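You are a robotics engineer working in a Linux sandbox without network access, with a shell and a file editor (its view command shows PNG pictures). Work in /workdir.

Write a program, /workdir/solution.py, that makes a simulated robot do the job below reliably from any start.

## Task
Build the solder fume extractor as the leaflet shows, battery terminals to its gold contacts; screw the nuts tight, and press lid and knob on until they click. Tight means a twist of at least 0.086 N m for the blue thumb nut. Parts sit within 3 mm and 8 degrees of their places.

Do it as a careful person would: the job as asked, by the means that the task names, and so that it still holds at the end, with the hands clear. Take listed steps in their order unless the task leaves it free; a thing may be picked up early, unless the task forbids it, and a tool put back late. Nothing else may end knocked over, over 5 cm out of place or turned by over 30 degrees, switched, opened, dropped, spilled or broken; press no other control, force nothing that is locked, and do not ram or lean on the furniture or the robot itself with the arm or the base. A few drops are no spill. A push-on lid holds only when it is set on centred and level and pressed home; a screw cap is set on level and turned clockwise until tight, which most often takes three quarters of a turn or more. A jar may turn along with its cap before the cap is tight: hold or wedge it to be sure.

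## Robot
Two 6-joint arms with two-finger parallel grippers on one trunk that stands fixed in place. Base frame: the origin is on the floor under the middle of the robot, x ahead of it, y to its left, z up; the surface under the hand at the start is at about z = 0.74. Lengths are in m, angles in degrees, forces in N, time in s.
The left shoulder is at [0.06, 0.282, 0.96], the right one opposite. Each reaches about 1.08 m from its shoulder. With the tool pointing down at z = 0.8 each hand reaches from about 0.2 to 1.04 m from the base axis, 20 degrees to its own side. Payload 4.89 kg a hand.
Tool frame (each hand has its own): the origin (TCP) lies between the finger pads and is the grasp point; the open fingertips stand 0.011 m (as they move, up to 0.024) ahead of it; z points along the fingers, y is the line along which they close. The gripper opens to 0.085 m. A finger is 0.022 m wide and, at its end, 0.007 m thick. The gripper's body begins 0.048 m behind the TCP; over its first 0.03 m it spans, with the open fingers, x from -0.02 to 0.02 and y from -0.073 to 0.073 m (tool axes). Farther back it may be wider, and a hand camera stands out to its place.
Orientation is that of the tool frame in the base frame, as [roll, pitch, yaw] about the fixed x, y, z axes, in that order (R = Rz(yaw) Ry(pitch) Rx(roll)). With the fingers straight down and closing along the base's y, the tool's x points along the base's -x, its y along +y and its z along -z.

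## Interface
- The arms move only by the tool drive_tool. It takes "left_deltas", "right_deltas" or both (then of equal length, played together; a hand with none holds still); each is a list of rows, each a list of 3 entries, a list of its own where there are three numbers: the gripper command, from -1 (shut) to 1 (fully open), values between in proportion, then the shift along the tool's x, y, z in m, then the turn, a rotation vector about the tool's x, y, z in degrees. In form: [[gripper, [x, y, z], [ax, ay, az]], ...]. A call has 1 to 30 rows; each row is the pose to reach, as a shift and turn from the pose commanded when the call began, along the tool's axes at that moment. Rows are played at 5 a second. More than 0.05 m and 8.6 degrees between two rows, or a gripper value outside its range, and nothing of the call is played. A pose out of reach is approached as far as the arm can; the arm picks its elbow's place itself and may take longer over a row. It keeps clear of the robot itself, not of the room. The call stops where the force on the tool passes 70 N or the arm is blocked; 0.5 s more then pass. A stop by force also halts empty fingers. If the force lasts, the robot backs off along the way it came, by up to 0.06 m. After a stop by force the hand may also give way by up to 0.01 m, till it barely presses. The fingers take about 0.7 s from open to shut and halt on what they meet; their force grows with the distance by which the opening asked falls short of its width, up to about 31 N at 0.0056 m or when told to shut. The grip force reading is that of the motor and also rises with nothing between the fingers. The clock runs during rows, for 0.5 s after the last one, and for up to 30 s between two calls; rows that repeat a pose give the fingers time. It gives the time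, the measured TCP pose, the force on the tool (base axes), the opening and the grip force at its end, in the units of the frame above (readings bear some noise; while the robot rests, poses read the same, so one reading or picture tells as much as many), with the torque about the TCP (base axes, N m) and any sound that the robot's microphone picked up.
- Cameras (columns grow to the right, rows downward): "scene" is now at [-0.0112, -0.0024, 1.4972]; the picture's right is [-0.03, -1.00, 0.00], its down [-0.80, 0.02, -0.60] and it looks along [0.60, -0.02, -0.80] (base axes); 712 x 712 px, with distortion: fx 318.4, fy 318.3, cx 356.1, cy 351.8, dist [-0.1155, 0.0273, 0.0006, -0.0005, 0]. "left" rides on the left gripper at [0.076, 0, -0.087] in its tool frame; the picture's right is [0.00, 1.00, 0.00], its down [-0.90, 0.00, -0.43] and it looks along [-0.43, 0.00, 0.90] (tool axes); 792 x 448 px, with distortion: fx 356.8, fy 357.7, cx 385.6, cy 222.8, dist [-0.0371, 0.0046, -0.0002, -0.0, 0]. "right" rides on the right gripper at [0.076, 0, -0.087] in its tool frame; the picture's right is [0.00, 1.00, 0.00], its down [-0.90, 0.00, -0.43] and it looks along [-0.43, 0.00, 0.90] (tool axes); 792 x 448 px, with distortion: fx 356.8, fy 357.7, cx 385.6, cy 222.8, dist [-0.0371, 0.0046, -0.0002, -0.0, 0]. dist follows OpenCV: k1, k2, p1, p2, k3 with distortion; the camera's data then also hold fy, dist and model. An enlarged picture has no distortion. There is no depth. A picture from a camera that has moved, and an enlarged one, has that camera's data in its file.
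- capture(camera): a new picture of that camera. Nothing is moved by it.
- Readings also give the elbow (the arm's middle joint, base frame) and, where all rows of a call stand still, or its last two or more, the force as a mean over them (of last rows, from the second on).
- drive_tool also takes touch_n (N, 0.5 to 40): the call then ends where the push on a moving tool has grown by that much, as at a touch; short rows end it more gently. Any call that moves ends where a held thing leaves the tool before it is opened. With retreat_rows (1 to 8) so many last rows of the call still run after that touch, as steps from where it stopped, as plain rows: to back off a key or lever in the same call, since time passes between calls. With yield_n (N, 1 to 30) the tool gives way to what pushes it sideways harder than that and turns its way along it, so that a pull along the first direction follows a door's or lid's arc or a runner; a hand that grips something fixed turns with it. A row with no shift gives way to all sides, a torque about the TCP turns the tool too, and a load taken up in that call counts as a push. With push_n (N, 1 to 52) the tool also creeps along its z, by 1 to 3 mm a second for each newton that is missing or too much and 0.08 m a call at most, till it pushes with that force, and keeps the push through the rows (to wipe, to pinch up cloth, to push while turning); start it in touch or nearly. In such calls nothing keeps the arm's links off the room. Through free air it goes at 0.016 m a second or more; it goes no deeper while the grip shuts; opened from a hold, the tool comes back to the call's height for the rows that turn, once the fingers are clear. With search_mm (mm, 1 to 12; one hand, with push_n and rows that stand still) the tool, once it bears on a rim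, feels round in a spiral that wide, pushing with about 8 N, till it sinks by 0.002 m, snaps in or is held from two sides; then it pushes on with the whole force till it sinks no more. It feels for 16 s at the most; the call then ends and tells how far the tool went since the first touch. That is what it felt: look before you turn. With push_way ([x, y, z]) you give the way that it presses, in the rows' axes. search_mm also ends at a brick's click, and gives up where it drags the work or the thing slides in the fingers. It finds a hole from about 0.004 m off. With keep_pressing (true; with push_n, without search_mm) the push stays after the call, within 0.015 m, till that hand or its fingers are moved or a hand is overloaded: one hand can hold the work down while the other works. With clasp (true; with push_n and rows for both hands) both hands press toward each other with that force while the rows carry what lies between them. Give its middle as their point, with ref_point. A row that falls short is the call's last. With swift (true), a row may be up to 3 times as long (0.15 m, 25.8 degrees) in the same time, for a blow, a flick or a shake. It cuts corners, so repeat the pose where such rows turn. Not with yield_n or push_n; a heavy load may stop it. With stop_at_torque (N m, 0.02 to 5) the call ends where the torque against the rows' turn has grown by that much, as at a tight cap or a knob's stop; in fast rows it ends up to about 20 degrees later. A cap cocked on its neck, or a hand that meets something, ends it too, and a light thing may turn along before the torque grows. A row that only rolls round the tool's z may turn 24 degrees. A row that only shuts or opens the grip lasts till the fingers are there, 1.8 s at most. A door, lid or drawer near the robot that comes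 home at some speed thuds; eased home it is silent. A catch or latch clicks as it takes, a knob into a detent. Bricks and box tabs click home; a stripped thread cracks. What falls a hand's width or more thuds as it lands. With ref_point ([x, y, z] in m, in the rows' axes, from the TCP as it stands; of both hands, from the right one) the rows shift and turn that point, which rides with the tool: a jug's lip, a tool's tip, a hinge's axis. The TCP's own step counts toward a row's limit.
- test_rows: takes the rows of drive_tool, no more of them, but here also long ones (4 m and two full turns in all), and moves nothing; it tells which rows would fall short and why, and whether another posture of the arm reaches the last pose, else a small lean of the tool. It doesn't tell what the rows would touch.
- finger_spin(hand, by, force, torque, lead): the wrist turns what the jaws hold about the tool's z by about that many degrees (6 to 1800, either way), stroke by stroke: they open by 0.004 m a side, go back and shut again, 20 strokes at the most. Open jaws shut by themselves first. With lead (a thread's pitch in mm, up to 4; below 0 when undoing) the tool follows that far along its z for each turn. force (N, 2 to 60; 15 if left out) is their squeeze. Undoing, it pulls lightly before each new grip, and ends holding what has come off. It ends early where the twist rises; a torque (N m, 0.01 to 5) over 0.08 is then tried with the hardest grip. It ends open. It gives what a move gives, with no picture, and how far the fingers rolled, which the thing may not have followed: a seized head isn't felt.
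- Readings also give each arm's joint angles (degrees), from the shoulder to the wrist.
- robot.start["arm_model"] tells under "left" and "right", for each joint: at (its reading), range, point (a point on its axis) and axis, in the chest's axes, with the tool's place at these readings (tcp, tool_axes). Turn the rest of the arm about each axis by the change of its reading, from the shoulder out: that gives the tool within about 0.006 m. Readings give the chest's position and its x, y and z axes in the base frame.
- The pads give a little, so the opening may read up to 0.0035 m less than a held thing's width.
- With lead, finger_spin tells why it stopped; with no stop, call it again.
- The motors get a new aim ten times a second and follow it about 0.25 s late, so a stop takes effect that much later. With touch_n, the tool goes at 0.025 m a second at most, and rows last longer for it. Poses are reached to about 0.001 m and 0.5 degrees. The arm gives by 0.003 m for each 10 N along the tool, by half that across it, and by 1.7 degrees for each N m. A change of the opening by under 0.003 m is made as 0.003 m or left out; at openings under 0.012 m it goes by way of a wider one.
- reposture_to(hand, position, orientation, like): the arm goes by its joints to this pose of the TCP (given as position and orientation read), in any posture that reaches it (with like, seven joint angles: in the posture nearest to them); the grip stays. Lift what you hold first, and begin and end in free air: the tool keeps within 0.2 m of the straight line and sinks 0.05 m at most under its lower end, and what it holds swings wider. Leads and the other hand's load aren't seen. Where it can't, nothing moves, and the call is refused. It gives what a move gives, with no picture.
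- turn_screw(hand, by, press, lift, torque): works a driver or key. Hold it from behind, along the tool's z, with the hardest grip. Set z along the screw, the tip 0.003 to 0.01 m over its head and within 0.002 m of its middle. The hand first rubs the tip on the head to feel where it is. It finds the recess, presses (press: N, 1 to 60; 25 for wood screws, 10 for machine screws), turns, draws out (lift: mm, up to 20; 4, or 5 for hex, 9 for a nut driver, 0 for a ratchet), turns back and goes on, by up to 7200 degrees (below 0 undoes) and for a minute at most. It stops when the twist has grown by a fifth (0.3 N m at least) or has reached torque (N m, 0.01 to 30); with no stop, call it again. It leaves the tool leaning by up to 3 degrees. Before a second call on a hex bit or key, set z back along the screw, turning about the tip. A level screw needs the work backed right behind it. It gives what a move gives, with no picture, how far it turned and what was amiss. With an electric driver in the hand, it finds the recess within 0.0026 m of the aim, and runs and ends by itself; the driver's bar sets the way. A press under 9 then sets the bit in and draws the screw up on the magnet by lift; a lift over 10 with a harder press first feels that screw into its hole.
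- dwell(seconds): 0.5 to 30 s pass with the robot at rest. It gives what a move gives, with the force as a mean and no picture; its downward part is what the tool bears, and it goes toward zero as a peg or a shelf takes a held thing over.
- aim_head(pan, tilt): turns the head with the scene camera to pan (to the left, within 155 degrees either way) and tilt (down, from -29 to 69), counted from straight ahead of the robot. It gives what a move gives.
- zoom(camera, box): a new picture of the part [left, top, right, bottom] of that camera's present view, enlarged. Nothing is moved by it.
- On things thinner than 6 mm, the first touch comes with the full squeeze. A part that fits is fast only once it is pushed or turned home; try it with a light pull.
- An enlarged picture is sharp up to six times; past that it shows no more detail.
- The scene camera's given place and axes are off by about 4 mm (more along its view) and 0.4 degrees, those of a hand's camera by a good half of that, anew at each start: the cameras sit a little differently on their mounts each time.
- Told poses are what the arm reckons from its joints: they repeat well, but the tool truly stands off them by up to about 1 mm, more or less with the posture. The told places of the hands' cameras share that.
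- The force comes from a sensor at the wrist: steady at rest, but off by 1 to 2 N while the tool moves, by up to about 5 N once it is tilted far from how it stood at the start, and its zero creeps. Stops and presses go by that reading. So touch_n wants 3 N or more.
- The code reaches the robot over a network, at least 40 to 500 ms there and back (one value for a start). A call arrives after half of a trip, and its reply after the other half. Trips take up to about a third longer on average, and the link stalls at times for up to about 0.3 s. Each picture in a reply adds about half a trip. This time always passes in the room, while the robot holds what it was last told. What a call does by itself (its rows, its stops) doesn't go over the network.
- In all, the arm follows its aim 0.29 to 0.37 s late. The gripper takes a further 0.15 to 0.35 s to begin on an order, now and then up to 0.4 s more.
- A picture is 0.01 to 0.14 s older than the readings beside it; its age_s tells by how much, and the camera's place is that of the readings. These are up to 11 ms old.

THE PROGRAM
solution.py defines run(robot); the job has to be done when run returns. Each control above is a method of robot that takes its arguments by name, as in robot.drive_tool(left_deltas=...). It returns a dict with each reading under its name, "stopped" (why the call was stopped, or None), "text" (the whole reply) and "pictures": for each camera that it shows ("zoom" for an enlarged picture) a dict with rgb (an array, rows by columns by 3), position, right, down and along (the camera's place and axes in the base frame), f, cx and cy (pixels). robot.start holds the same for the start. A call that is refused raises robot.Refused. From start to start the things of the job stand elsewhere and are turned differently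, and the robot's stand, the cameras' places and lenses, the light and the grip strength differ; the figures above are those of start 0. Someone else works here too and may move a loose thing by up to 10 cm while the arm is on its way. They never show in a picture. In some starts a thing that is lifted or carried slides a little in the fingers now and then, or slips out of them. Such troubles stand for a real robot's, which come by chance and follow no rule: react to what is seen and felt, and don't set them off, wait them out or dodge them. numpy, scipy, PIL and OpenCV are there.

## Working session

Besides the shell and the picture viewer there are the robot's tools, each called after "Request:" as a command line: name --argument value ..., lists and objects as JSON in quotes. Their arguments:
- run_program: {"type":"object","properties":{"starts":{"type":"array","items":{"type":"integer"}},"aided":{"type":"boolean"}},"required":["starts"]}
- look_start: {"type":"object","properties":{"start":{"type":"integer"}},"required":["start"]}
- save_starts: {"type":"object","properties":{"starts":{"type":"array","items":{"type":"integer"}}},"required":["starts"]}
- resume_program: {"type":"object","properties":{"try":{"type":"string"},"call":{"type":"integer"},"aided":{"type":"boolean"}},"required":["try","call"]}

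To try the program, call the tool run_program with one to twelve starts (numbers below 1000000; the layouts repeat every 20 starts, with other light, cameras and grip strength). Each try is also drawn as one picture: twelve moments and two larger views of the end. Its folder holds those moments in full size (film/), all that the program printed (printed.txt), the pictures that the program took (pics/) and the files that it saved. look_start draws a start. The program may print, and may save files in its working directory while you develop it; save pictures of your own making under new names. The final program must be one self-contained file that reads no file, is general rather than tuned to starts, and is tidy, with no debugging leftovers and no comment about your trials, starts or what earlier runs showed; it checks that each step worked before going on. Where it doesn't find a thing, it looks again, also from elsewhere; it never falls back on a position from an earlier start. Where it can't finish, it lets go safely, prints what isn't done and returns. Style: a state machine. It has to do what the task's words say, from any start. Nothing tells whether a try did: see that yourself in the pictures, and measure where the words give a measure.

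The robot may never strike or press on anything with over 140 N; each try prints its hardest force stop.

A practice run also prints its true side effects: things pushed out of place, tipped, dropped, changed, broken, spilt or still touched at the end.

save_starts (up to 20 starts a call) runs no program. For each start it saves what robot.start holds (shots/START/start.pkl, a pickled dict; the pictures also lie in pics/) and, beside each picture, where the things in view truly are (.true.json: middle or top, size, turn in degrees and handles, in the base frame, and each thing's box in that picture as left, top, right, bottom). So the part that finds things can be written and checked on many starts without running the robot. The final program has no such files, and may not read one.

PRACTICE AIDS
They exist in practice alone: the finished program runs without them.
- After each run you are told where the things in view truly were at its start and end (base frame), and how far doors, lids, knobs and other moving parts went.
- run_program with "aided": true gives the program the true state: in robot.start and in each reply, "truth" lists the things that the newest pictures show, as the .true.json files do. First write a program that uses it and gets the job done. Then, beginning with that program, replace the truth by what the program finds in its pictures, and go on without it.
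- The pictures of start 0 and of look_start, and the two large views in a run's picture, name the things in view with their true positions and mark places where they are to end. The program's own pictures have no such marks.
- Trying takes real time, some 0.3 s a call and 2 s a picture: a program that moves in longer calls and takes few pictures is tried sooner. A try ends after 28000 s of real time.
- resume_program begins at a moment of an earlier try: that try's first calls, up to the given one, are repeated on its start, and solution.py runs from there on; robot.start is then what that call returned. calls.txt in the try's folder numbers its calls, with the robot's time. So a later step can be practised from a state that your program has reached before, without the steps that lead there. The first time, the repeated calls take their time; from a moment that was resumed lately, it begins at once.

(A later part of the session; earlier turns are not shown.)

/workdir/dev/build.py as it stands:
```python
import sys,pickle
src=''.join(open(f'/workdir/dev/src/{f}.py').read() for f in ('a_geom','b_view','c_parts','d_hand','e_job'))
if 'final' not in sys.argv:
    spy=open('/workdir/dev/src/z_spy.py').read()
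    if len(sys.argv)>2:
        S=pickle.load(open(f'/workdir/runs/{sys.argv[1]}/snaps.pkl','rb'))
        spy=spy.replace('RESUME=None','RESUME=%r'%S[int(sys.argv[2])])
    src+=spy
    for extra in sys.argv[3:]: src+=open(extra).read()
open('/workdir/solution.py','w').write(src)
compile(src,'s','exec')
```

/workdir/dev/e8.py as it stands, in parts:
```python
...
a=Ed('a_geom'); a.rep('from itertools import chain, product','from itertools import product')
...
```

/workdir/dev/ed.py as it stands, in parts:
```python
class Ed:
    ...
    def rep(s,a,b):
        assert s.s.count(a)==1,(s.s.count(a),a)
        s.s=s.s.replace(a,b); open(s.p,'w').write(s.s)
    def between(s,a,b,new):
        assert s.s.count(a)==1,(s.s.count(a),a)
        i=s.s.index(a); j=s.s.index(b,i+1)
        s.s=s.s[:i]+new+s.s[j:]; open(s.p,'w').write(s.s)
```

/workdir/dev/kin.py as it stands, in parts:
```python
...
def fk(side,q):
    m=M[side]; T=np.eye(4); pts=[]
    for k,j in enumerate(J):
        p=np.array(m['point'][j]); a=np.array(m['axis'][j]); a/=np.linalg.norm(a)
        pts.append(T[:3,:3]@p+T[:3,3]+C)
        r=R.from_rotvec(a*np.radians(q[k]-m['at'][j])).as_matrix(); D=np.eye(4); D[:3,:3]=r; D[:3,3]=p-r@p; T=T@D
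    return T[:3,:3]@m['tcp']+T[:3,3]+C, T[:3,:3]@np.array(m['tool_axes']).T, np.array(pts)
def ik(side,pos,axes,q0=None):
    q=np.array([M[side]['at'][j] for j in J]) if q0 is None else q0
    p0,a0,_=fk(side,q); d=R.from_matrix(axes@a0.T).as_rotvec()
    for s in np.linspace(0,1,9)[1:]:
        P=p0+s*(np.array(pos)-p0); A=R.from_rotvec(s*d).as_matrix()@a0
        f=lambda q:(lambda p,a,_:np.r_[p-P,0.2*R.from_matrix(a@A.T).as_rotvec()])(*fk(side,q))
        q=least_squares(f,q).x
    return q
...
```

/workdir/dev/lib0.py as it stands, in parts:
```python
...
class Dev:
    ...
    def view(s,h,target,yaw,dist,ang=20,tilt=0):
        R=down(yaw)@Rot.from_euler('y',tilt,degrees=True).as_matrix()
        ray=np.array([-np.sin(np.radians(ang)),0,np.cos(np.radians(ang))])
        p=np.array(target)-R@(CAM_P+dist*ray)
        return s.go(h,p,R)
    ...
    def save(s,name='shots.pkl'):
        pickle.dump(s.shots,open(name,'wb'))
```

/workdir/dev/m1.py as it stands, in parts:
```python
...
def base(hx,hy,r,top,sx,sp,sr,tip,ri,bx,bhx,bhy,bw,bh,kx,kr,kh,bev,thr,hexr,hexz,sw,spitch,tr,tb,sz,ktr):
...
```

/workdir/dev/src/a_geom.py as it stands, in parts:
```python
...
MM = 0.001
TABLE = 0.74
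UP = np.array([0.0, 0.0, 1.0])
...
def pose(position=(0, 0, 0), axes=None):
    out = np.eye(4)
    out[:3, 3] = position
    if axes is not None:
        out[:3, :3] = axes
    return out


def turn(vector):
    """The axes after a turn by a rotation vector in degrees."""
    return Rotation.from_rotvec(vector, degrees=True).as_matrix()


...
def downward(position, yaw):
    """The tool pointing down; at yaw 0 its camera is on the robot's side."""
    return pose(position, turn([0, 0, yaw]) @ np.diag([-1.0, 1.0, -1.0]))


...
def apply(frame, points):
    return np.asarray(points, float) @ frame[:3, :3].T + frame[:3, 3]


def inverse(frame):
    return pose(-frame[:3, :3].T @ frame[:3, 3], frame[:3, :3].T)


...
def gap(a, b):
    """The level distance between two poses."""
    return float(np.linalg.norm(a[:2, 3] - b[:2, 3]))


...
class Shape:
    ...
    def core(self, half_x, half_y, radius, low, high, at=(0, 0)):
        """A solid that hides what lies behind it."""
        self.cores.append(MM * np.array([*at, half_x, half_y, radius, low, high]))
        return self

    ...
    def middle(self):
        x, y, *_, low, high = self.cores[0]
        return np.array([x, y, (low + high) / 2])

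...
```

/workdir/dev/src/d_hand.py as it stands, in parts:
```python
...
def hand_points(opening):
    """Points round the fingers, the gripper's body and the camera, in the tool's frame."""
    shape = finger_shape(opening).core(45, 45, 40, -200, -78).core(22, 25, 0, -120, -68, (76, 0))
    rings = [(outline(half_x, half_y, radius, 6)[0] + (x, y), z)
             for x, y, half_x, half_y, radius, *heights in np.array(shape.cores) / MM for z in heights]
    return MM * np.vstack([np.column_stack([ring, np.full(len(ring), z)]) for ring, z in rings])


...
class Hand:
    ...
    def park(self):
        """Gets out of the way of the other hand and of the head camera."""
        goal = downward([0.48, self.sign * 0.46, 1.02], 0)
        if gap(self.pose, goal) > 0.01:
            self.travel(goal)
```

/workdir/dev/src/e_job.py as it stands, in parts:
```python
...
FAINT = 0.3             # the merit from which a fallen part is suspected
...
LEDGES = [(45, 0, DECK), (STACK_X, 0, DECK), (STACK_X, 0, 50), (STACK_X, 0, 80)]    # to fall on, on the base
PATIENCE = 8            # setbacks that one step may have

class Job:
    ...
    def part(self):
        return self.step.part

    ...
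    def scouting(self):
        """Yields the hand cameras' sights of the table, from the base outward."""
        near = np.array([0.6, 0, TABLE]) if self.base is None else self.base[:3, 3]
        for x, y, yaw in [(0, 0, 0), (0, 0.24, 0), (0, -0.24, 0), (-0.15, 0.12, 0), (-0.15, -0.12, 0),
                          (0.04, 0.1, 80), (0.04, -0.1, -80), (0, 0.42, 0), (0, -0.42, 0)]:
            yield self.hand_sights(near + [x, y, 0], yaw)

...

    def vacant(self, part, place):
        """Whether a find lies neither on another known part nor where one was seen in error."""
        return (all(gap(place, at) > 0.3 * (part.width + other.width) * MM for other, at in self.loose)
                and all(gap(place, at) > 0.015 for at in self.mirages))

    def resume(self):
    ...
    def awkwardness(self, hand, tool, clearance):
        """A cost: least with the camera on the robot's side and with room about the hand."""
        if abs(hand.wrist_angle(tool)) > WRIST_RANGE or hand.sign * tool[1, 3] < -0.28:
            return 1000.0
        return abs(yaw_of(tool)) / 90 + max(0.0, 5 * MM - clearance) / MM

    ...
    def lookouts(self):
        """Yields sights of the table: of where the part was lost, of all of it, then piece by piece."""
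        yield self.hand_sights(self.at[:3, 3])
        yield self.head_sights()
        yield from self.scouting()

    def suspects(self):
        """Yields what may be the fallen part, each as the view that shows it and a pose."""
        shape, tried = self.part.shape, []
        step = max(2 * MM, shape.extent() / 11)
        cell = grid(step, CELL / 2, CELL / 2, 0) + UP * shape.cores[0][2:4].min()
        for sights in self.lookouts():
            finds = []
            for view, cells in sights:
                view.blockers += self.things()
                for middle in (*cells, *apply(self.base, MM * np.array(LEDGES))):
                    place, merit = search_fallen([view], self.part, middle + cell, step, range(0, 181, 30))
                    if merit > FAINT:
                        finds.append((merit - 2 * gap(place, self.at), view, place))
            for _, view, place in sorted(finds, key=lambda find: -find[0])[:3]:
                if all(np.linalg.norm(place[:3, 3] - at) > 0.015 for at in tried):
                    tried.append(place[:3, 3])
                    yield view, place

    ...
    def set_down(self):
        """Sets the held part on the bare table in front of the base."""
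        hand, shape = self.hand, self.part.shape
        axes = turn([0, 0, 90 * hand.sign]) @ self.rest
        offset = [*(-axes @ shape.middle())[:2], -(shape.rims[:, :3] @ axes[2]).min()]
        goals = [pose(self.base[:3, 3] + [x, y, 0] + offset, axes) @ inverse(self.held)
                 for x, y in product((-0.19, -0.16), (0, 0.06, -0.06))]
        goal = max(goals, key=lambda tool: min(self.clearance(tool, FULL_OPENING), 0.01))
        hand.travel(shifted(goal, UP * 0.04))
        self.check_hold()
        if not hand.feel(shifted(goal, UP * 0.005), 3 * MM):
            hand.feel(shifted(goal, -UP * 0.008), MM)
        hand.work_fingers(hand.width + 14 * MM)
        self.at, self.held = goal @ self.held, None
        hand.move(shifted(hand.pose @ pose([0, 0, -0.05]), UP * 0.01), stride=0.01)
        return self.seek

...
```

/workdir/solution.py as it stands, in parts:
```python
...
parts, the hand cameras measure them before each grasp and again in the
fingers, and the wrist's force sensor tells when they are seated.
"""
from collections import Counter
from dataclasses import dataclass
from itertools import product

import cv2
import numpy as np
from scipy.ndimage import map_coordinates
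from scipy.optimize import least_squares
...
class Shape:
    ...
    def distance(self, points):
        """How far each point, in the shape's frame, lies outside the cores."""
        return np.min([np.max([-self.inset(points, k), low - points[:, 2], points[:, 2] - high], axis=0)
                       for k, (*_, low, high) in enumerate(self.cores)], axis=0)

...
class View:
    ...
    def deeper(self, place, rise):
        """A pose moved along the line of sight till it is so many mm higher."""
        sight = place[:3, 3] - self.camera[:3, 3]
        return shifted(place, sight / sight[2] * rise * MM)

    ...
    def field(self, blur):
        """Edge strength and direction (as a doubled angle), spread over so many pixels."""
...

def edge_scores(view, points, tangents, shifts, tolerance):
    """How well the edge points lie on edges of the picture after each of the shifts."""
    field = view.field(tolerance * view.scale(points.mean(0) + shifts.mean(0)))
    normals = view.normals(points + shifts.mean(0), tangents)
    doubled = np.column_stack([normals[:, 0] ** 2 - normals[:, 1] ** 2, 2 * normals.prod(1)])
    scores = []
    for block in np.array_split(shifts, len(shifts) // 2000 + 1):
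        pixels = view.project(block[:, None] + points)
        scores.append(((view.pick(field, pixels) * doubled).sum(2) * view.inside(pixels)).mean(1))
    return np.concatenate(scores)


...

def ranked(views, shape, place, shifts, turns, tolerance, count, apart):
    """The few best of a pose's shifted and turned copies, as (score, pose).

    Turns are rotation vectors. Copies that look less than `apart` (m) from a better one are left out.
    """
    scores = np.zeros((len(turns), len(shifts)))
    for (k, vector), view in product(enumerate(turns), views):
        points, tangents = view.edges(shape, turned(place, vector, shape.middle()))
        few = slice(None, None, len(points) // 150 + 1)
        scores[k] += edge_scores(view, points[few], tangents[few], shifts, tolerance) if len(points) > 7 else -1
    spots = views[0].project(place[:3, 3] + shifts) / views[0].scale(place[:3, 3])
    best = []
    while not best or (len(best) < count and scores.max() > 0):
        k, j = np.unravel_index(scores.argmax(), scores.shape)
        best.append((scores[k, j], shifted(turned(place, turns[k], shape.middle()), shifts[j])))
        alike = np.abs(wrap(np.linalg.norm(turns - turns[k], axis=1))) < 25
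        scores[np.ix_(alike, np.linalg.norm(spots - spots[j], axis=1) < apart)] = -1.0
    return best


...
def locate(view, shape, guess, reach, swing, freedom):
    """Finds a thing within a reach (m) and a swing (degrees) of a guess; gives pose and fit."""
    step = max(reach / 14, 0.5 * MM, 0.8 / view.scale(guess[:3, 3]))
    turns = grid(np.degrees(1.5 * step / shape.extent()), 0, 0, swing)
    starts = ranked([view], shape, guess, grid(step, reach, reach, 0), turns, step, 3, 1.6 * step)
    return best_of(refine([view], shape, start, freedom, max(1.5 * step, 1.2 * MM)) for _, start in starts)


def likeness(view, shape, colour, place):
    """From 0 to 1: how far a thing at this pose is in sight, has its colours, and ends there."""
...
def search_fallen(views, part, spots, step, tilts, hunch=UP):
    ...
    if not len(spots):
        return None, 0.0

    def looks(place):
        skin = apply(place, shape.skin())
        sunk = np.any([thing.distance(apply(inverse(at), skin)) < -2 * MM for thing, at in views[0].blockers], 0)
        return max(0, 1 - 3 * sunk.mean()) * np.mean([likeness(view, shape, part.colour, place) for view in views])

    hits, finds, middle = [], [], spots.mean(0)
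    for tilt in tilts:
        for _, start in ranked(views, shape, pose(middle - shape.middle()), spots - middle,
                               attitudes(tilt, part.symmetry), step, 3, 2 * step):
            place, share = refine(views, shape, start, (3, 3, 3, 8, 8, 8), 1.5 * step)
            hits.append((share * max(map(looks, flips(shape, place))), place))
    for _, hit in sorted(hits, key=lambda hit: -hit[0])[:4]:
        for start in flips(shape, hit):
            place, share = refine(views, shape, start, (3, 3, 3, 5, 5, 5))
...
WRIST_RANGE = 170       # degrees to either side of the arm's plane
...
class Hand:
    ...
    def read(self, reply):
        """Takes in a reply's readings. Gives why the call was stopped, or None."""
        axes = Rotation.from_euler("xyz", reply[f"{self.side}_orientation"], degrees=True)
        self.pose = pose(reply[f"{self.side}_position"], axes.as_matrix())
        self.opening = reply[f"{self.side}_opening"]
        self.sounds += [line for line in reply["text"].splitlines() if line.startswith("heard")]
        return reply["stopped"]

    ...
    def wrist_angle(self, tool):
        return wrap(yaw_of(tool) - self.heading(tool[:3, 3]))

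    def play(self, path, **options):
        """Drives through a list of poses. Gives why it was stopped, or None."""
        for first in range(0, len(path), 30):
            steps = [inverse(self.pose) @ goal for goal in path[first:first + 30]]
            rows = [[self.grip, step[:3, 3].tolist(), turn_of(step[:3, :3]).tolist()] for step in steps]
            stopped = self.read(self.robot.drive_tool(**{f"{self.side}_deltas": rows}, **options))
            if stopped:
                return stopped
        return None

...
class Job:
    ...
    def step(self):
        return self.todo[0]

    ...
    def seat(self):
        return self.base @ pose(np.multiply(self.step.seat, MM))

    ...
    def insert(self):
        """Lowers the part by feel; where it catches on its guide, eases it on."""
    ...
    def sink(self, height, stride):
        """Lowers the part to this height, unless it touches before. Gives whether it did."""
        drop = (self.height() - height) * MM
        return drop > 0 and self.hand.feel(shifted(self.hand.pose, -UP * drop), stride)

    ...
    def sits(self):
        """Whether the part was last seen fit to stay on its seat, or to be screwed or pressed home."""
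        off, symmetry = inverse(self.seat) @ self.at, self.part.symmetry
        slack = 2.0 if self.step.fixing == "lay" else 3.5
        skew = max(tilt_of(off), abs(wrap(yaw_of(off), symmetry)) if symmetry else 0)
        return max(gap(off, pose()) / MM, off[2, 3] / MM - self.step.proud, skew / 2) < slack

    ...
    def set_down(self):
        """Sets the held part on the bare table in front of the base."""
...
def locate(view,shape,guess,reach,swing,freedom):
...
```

View /workdir/dev/v/m.png

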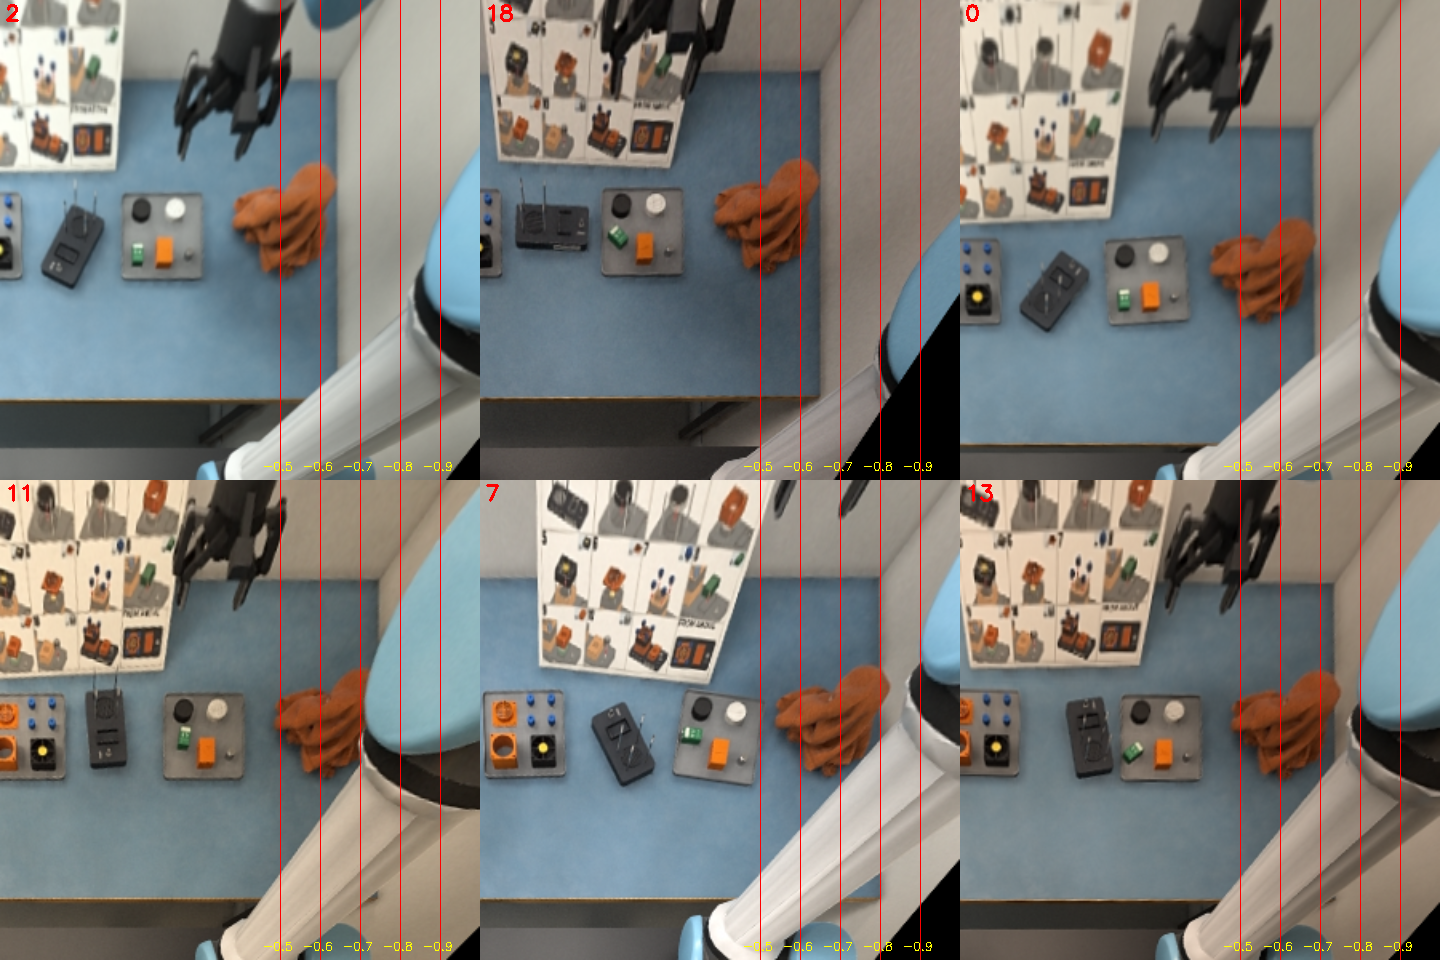

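```bash
cd /workdir/dev; cp -r src src_v5; cat ed.py; cat > e15.py <<'E'
from ed import Ed
e=Ed('e_job')
e.rep('''PATIENCE = 8 ''','''BOUNDS = 0.44           # the hands work within this much to either side of the base, clear of any wall
PATIENCE = 8 ''')
e.rep('(0, 0.42, 0), (0, -0.42, 0)]','(0, 0.38, 0), (0, -0.38, 0)]')
e.rep('''    def vacant(self, part, place):
        """Whether a find lies neither on another known part nor where one was seen in error."""
        return (all(gap(place, at) > 0.3 * (part.width + other.width) * MM for other, at in self.loose)
                and all(gap(place, at) > 0.015 for at in self.mirages))
''','''    def in_bounds(self, place):
        return abs(place[1, 3] - self.base[1, 3]) < BOUNDS

    def vacant(self, part, place):
        """Whether a find is in bounds, and neither on another known part nor where one was seen in error."""
        return (all(gap(place, at) > 0.3 * (part.width + other.width) * MM for other, at in self.loose)
                and all(gap(place, at) > 0.015 for at in self.mirages) and self.in_bounds(place))
''')
e.rep('''hand.sign * tool[1, 3] < -0.28:''','''hand.sign * tool[1, 3] < -0.28 or not self.in_bounds(tool):''')
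e.rep('''        for sights in self.lookouts():
            finds = []''','''        ledges = [*apply(self.base, MM * np.array(LEDGES)),
                  *(apply(at, UP * part.height * MM) for part, at in self.loose if gap(at, self.at) < 0.08)]
        for sights in self.lookouts():
            finds = []''')
e.rep('''(*cells, *apply(self.base, MM * np.array(LEDGES))):''','''(*cells, *ledges):''')
e.rep('''if merit > FAINT:
                        finds''','''if merit > FAINT and self.in_bounds(place):
                        finds''')
e.between('''        """Sets the held part on the bare table in front of the base."""''','''        goal = max(goals''','''        """Sets the held part on the bare table in front of the trays, with the wrist well above it."""
        hand, shape = self.hand, self.part.shape
        axes = turn([0, 0, 80 * hand.sign]) @ self.rest
        offset = [*(-axes @ shape.middle())[:2], -(shape.rims[:, :3] @ axes[2]).min()]
        goals = [pose(np.add([self.base[0, 3] - back, hand.sign * aside, TABLE], offset), axes) @ inverse(self.held)
                 for back, aside in product((0.2, 0.25), (0.06, 0.12))]
''')
e.save() if hasattr(e,'save') else None
e=Ed('d_hand')
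e.rep('core(45, 45, 40, -200, -78)','core(45, 45, 40, -290, -78)')
e.rep('downward([0.48, self.sign * 0.46, 1.02], 0)','downward([0.44, self.sign * 0.42, 1.05], 0)')
e.save() if hasattr(e,'save') else None
E
python3 e15.py; diff -r src src_v5
```

```text
class Ed:
    def __init__(s,p): s.p='/workdir/dev/src/'+p+'.py'; s.s=open(s.p).read()
    def rep(s,a,b):
        assert s.s.count(a)==1,(s.s.count(a),a)
        s.s=s.s.replace(a,b); open(s.p,'w').write(s.s)
    def between(s,a,b,new):
        assert s.s.count(a)==1,(s.s.count(a),a)
        i=s.s.index(a); j=s.s.index(b,i+1)
        s.s=s.s[:i]+new+s.s[j:]; open(s.p,'w').write(s.s)
diff -r src/d_hand.py src_v5/d_hand.py
36c36
<     shape = finger_shape(opening).core(45, 45, 40, -290, -78).core(22, 25, 0, -120, -68, (76, 0))
---
>     shape = finger_shape(opening).core(45, 45, 40, -200, -78).core(22, 25, 0, -120, -68, (76, 0))
215c215
<         goal = downward([0.44, self.sign * 0.42, 1.05], 0)
---
>         goal = downward([0.48, self.sign * 0.46, 1.02], 0)
diff -r src/e_job.py src_v5/e_job.py
11d10
< BOUNDS = 0.44           # the hands work within this much to either side of the base, clear of any wall
106c105
<                           (0.04, 0.1, 80), (0.04, -0.1, -80), (0, 0.38, 0), (0, -0.38, 0)]:
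---
>                           (0.04, 0.1, 80), (0.04, -0.1, -80), (0, 0.42, 0), (0, -0.42, 0)]:
150,152d148
<     def in_bounds(self, place):
<         return abs(place[1, 3] - self.base[1, 3]) < BOUNDS
< 
154c150
<         """Whether a find is in bounds, and neither on another known part nor where one was seen in error."""
---
>         """Whether a find lies neither on another known part nor where one was seen in error."""
156c152
<                 and all(gap(place, at) > 0.015 for at in self.mirages) and self.in_bounds(place))
---
>                 and all(gap(place, at) > 0.015 for at in self.mirages))
240c236
<         if abs(hand.wrist_angle(tool)) > WRIST_RANGE or hand.sign * tool[1, 3] < -0.28 or not self.in_bounds(tool):
---
>         if abs(hand.wrist_angle(tool)) > WRIST_RANGE or hand.sign * tool[1, 3] < -0.28:
563,564d558
<         ledges = [*apply(self.base, MM * np.array(LEDGES)),
<                   *(apply(at, UP * part.height * MM) for part, at in self.loose if gap(at, self.at) < 0.08)]
569c563
<                 for middle in (*cells, *ledges):
---
>                 for middle in (*cells, *apply(self.base, MM * np.array(LEDGES))):
571c565
<                     if merit > FAINT and self.in_bounds(place):
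---
>                     if merit > FAINT:
654c648
<         """Sets the held part on the bare table in front of the trays, with the wrist well above it."""
---
>         """Sets the held part on the bare table in front of the base."""
656c650
<         axes = turn([0, 0, 80 * hand.sign]) @ self.rest
---
>         axes = turn([0, 0, 90 * hand.sign]) @ self.rest
658,659c652,653
<         goals = [pose(np.add([self.base[0, 3] - back, hand.sign * aside, TABLE], offset), axes) @ inverse(self.held)
<                  for back, aside in product((0.2, 0.25), (0.06, 0.12))]
---
>         goals = [pose(self.base[:3, 3] + [x, y, 0] + offset, axes) @ inverse(self.held)
>                  for x, y in product((-0.19, -0.16), (0, 0.06, -0.06))]
```

```bash
cd /workdir/dev; cat > kin2.py <<'E'
from kin import *
np.set_printoptions(precision=3,suppress=True,linewidth=200)
def down(yaw): return R.from_euler('z',yaw,degrees=True).as_matrix()@np.diag([-1.,1,-1])
for side,sg in(('left',1),('right',-1)):
  for lean in (70,55,-20):
    out=[]
    for x in (0.305,0.4,0.507):
      for y in (0.04,0.14):
        A=down(80*sg)@R.from_euler('y',lean,degrees=True).as_matrix()
        q=ik(side,[x,y*sg,0.757],A); p,a,P=fk(side,q); out.append((P[3][2],*q,P[3][0],P[3][1],P[2][1]))
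    out=np.array(out); print(side,lean,'z',out[:,0],'\n  min',out[:,1:].min(0),'\n  max',out[:,1:].max(0))
E
OMP_NUM_THREADS=1 python3 kin2.py; python3 build.py final; awk 'length>110{print FILENAME":"FNR": "length": "$0}' src/[a-d]_*.py src/e_job.py; wc ../solution.py
```

```text
left 70 z [0.866 0.917 0.87  0.912 0.873 0.907] 
  min [-16.355  35.578 120.181 120.157  20.742  34.625   0.248   0.395   0.389] 
  max [  4.36   49.012 152.216 182.952  32.638  73.906   0.458   0.477   0.483]
left 55 z [0.896 0.94  0.902 0.936 0.906 0.932] 
  min [-10.413  29.247 121.149 139.736  34.995  57.029   0.228   0.372   0.366] 
  max [  9.905  41.217 156.218 190.16   39.845  89.842   0.456   0.452   0.451]
left -20 z [1.006 1.002 1.003 0.998 0.999 0.994] 
  min [ 26.138  20.212 100.839 130.246 105.544 107.121   0.295   0.116   0.266] 
  max [ 48.389  38.027 135.314 145.442 109.174 130.141   0.483   0.219   0.322]
right 70 z [0.866 0.917 0.87  0.912 0.873 0.907] 
  min [-16.405  35.593 120.21  120.142  20.755  34.567   0.248  -0.477  -0.483] 
  max [  4.315  49.019 152.245 182.89   32.676  73.786   0.458  -0.395  -0.389]
right 55 z [0.896 0.941 0.902 0.936 0.906 0.932] 
  min [-10.468  29.258 121.183 139.727  34.996  56.954   0.228  -0.452  -0.451] 
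  max [  9.857  41.22  156.255 190.16   39.869  89.759   0.456  -0.372  -0.366]
right -20 z [1.007 1.002 1.003 0.998 0.999 0.995] 
  min [ 26.114  20.183 100.883 130.269 105.549 107.096   0.295  -0.219  -0.322] 
  max [ 48.368  38.004 135.367 145.471 109.178 130.119   0.483  -0.116  -0.266]
src/b_view.py:188: 112:         scores[k] += edge_scores(view, points[few], tangents[few], shifts, tolerance) if len(points) > 7 else -1
src/b_view.py:308: 113:         sunk = np.any([thing.distance(apply(inverse(at), skin)) < -2 * MM for thing, at in views[0].blockers], 0)
src/b_view.py:309: 115:         return max(0, 1 - 3 * sunk.mean()) * np.mean([likeness(view, shape, part.colour, place) for view in views])
src/b_view.py:335: 111:     paper = cv2.morphologyEx(white.reshape(spots.shape[:2]).astype(np.uint8), cv2.MORPH_OPEN, np.ones((1, 25)))
src/d_hand.py:65: 111:                 corner = tip @ normal - 11 * MM * abs(across @ normal) - (width / 2 + 13 * MM) * abs(normal[1])
src/e_job.py:117: 112:         """Looks from close by for what the head camera missed. A part that isn't found may have fallen over."""
src/e_job.py:137: 111:         wanted = Counter(step.part for step in self.todo[self.held is not None or self.placed or self.fallen:])
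src/e_job.py:240: 115:         if abs(hand.wrist_angle(tool)) > WRIST_RANGE or hand.sign * tool[1, 3] < -0.28 or not self.in_bounds(tool):
src/e_job.py:362: 111:         fits = [locate(view, part.shape, view.deeper(guess, rise), 2 * MM, swing, (2, 2, 2, 0.15, 0.15, swing))
src/e_job.py:419: 112:             touched = self.sink(entry - 5, MM) or self.sink(rest + 3, 3 * MM) or self.sink(step.seat[2] - 5, MM)
src/e_job.py:626: 112:         return self.verify if self.sits() and (self.step.fixing != "lay" or self.setbacks < 3) else self.reclaim
src/e_job.py:658: 116:         goals = [pose(np.add([self.base[0, 3] - back, hand.sign * aside, TABLE], offset), axes) @ inverse(self.held)
 1712 10334 81909 ../solution.py
```

```bash
cd /workdir/dev; cat > e16.py <<'E'
from ed import Ed
e=Ed('b_view')
e.rep('''        scores[k] += edge_scores(view, points[few], tangents[few], shifts, tolerance) if len(points) > 7 else -1
''','''        scores[k] += -1 if len(points) < 8 else edge_scores(view, points[few], tangents[few], shifts, reach)
''')
e.rep('def ranked(views, shape, place, shifts, turns, tolerance, count, apart):','def ranked(views, shape, place, shifts, turns, reach, count, apart):')
e.rep('def edge_scores(view, points, tangents, shifts, tolerance):\n    """How well the edge points lie on edges of the picture after each of the shifts."""\n    field = view.field(tolerance *',
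      'def edge_scores(view, points, tangents, shifts, reach):\n    """How well the edge points lie within reach of edges of the picture after each of the shifts."""\n    field = view.field(reach *')
e.between('''        sunk = np.any([thing''','''    hits, finds, middle''','''        room = np.min([thing.distance(apply(inverse(at), skin)) for thing, at in views[0].blockers], axis=0)
        sunk = (room < -2 * MM).mean()
        return max(0, 1 - 3 * sunk) * np.mean([likeness(view, shape, part.colour, place) for view in views])

''')
e.rep('''    paper = cv2.morphologyEx(white.reshape(spots.shape[:2]).astype(np.uint8), cv2.MORPH_OPEN, np.ones((1, 25)))
''','''    white = white.reshape(spots.shape[:2]).astype(np.uint8)
    paper = cv2.morphologyEx(white, cv2.MORPH_OPEN, np.ones((1, 25)))
''')
e=Ed('d_hand')
e.rep('''                corner = tip @ normal - 11 * MM * abs(across @ normal) - (width / 2 + 13 * MM) * abs(normal[1])
                tip = tip + normal * max(0.0, (points @ normal).min() + room - corner)
''','''                droop = 11 * MM * abs(across @ normal) + (width / 2 + 13 * MM) * abs(normal[1])
                tip = tip + normal * max(0.0, (points @ normal).min() + room + droop - tip @ normal)
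''')
e=Ed('e_job')
e.rep('''"""Looks from close by for what the head camera missed. A part that isn't found may have fallen over."""''',
      '''"""Looks from close by for what the head camera missed; failing that, for a fallen part."""''')
e.rep('''        wanted = Counter(step.part for step in self.todo[self.held is not None or self.placed or self.fallen:])
''','''        fetched = self.held is not None or self.placed or self.fallen
        wanted = Counter(step.part for step in (self.todo[1:] if fetched else self.todo))
''')
e.rep('''        if abs(hand.wrist_angle(tool)) > WRIST_RANGE or hand.sign * tool[1, 3] < -0.28 or not self.in_bounds(tool):
''','''        if not (hand.reaches(tool) and self.in_bounds(tool)):
''')
e.rep('''        fits = [locate(view, part.shape, view.deeper(guess, rise), 2 * MM, swing, (2, 2, 2, 0.15, 0.15, swing))
''','''        freedom = (2, 2, 2, 0.15, 0.15, swing)
        fits = [locate(view, part.shape, view.deeper(guess, rise), 2 * MM, swing, freedom)
''')
e.rep('''            touched = self.sink(entry - 5, MM) or self.sink(rest + 3, 3 * MM) or self.sink(step.seat[2] - 5, MM)
''','''            touched = (self.sink(entry - 5, MM) or self.sink(rest + 3, 3 * MM)
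                       or self.sink(step.seat[2] - 5, MM))
''')
e.rep('''        return self.verify if self.sits() and (self.step.fixing != "lay" or self.setbacks < 3) else self.reclaim
''','''        in_doubt = self.step.fixing == "lay" and self.setbacks > 2
        return self.verify if self.sits() and not in_doubt else self.reclaim
''')
e.rep('''        goals = [pose(np.add([self.base[0, 3] - back, hand.sign * aside, TABLE], offset), axes) @ inverse(self.held)
                 for back, aside in product((0.2, 0.25), (0.06, 0.12))]
''','''        spots = [np.array([self.base[0, 3] - back, hand.sign * aside, TABLE])
                 for back, aside in product((0.2, 0.25), (0.06, 0.12))]
        goals = [pose(spot + offset, axes) @ inverse(self.held) for spot in spots]
''')
e=Ed('d_hand')
e.rep('''    def play(self, path''','''    def reaches(self, tool):
        """Whether the wrist turns that far, and the arm keeps off the other one's side."""
        return abs(self.wrist_angle(tool)) <= WRIST_RANGE and self.sign * tool[1, 3] >= -0.28

    def play(self, path''')
e=Ed('a_geom')
e.rep('''fingers, and the wrist's force sensor tells when they are seated.
''','''fingers, and the wrist's force sensor tells when they are seated.

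The job is a state machine (class Job). After a survey, each part goes through

    approach > measure > grasp > carry > align > insert > (press) > release > verify

and verify sends for screw or tamp until the part is home. A setback leads to
recover; a part that has fallen goes through seek > reclaim > pick_up > set_down.
''')
E
python3 e16.py; python3 build.py final; awk 'length>110{print FILENAME":"FNR": "length": "$0}' ../solution.py
python3 - <<'E'
import ast,re,collections
s=open('/workdir/solution.py').read(); t=ast.parse(s)
words=collections.Counter(re.findall(r'[A-Za-z_]\w*',s))
names=set()
for n in ast.walk(t):
    if isinstance(n,(ast.FunctionDef,ast.ClassDef)): names.add(n.name)
    if isinstance(n,ast.Name) and isinstance(n.ctx,ast.Store): names.add(n.id)
    if isinstance(n,ast.Attribute) and isinstance(n.ctx,ast.Store): names.add(n.attr)
    if isinstance(n,ast.alias): names.add(n.asname or n.name)
    if isinstance(n,ast.arg): names.add(n.arg)
print([n for n in names if words[n]<2])
for f in ast.walk(t):
    if isinstance(f,ast.FunctionDef):
        st={n.id for n in ast.walk(f) if isinstance(n,ast.Name) and isinstance(n.ctx,ast.Store)}|{a.arg for a in f.args.args}
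        ld={n.id for n in ast.walk(f) if isinstance(n,ast.Name) and isinstance(n.ctx,ast.Load)}
        u=st-ld-{'_','self'}
        if u: print(f.name,u)
E
grep -n -B2 -A1 '^# ----' ../solution.py | head -60
```

```text
[]
28-
29-
30:# ------------------------------------------------------------------ poses
31-
--
102-
103-
104:# ----------------------------------------------------------------- shapes
105-
--
267-            hidden[met] |= np.hypot(over_x.clip(0), over_y.clip(0)).min(0) <= max(radius + margin, 0)
268-        return hidden
269:# ----------------------------------------------------------------- vision
270-
--
638-
639-
640:# ---------------------------------------------------------------- the kit
641-
--
806-
807-
808:# -------------------------------------------------------------- the hands
809-
--
1029-
1030-
1031:# ---------------------------------------------------------------- the job
1032-
```

```bash
cd /workdir/dev; printf '\n\n' >> src/a_geom.py; python3 build.py final; cp -r src src_v6; cp ../solution.py final_v6.py; OMP_NUM_THREADS=1 python3 -c "
import sys; sys.path.insert(0,'/workdir'); import solution; print(len(solution.STEPS))"; rm -rf ../__pycache__
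```

```text
12
```

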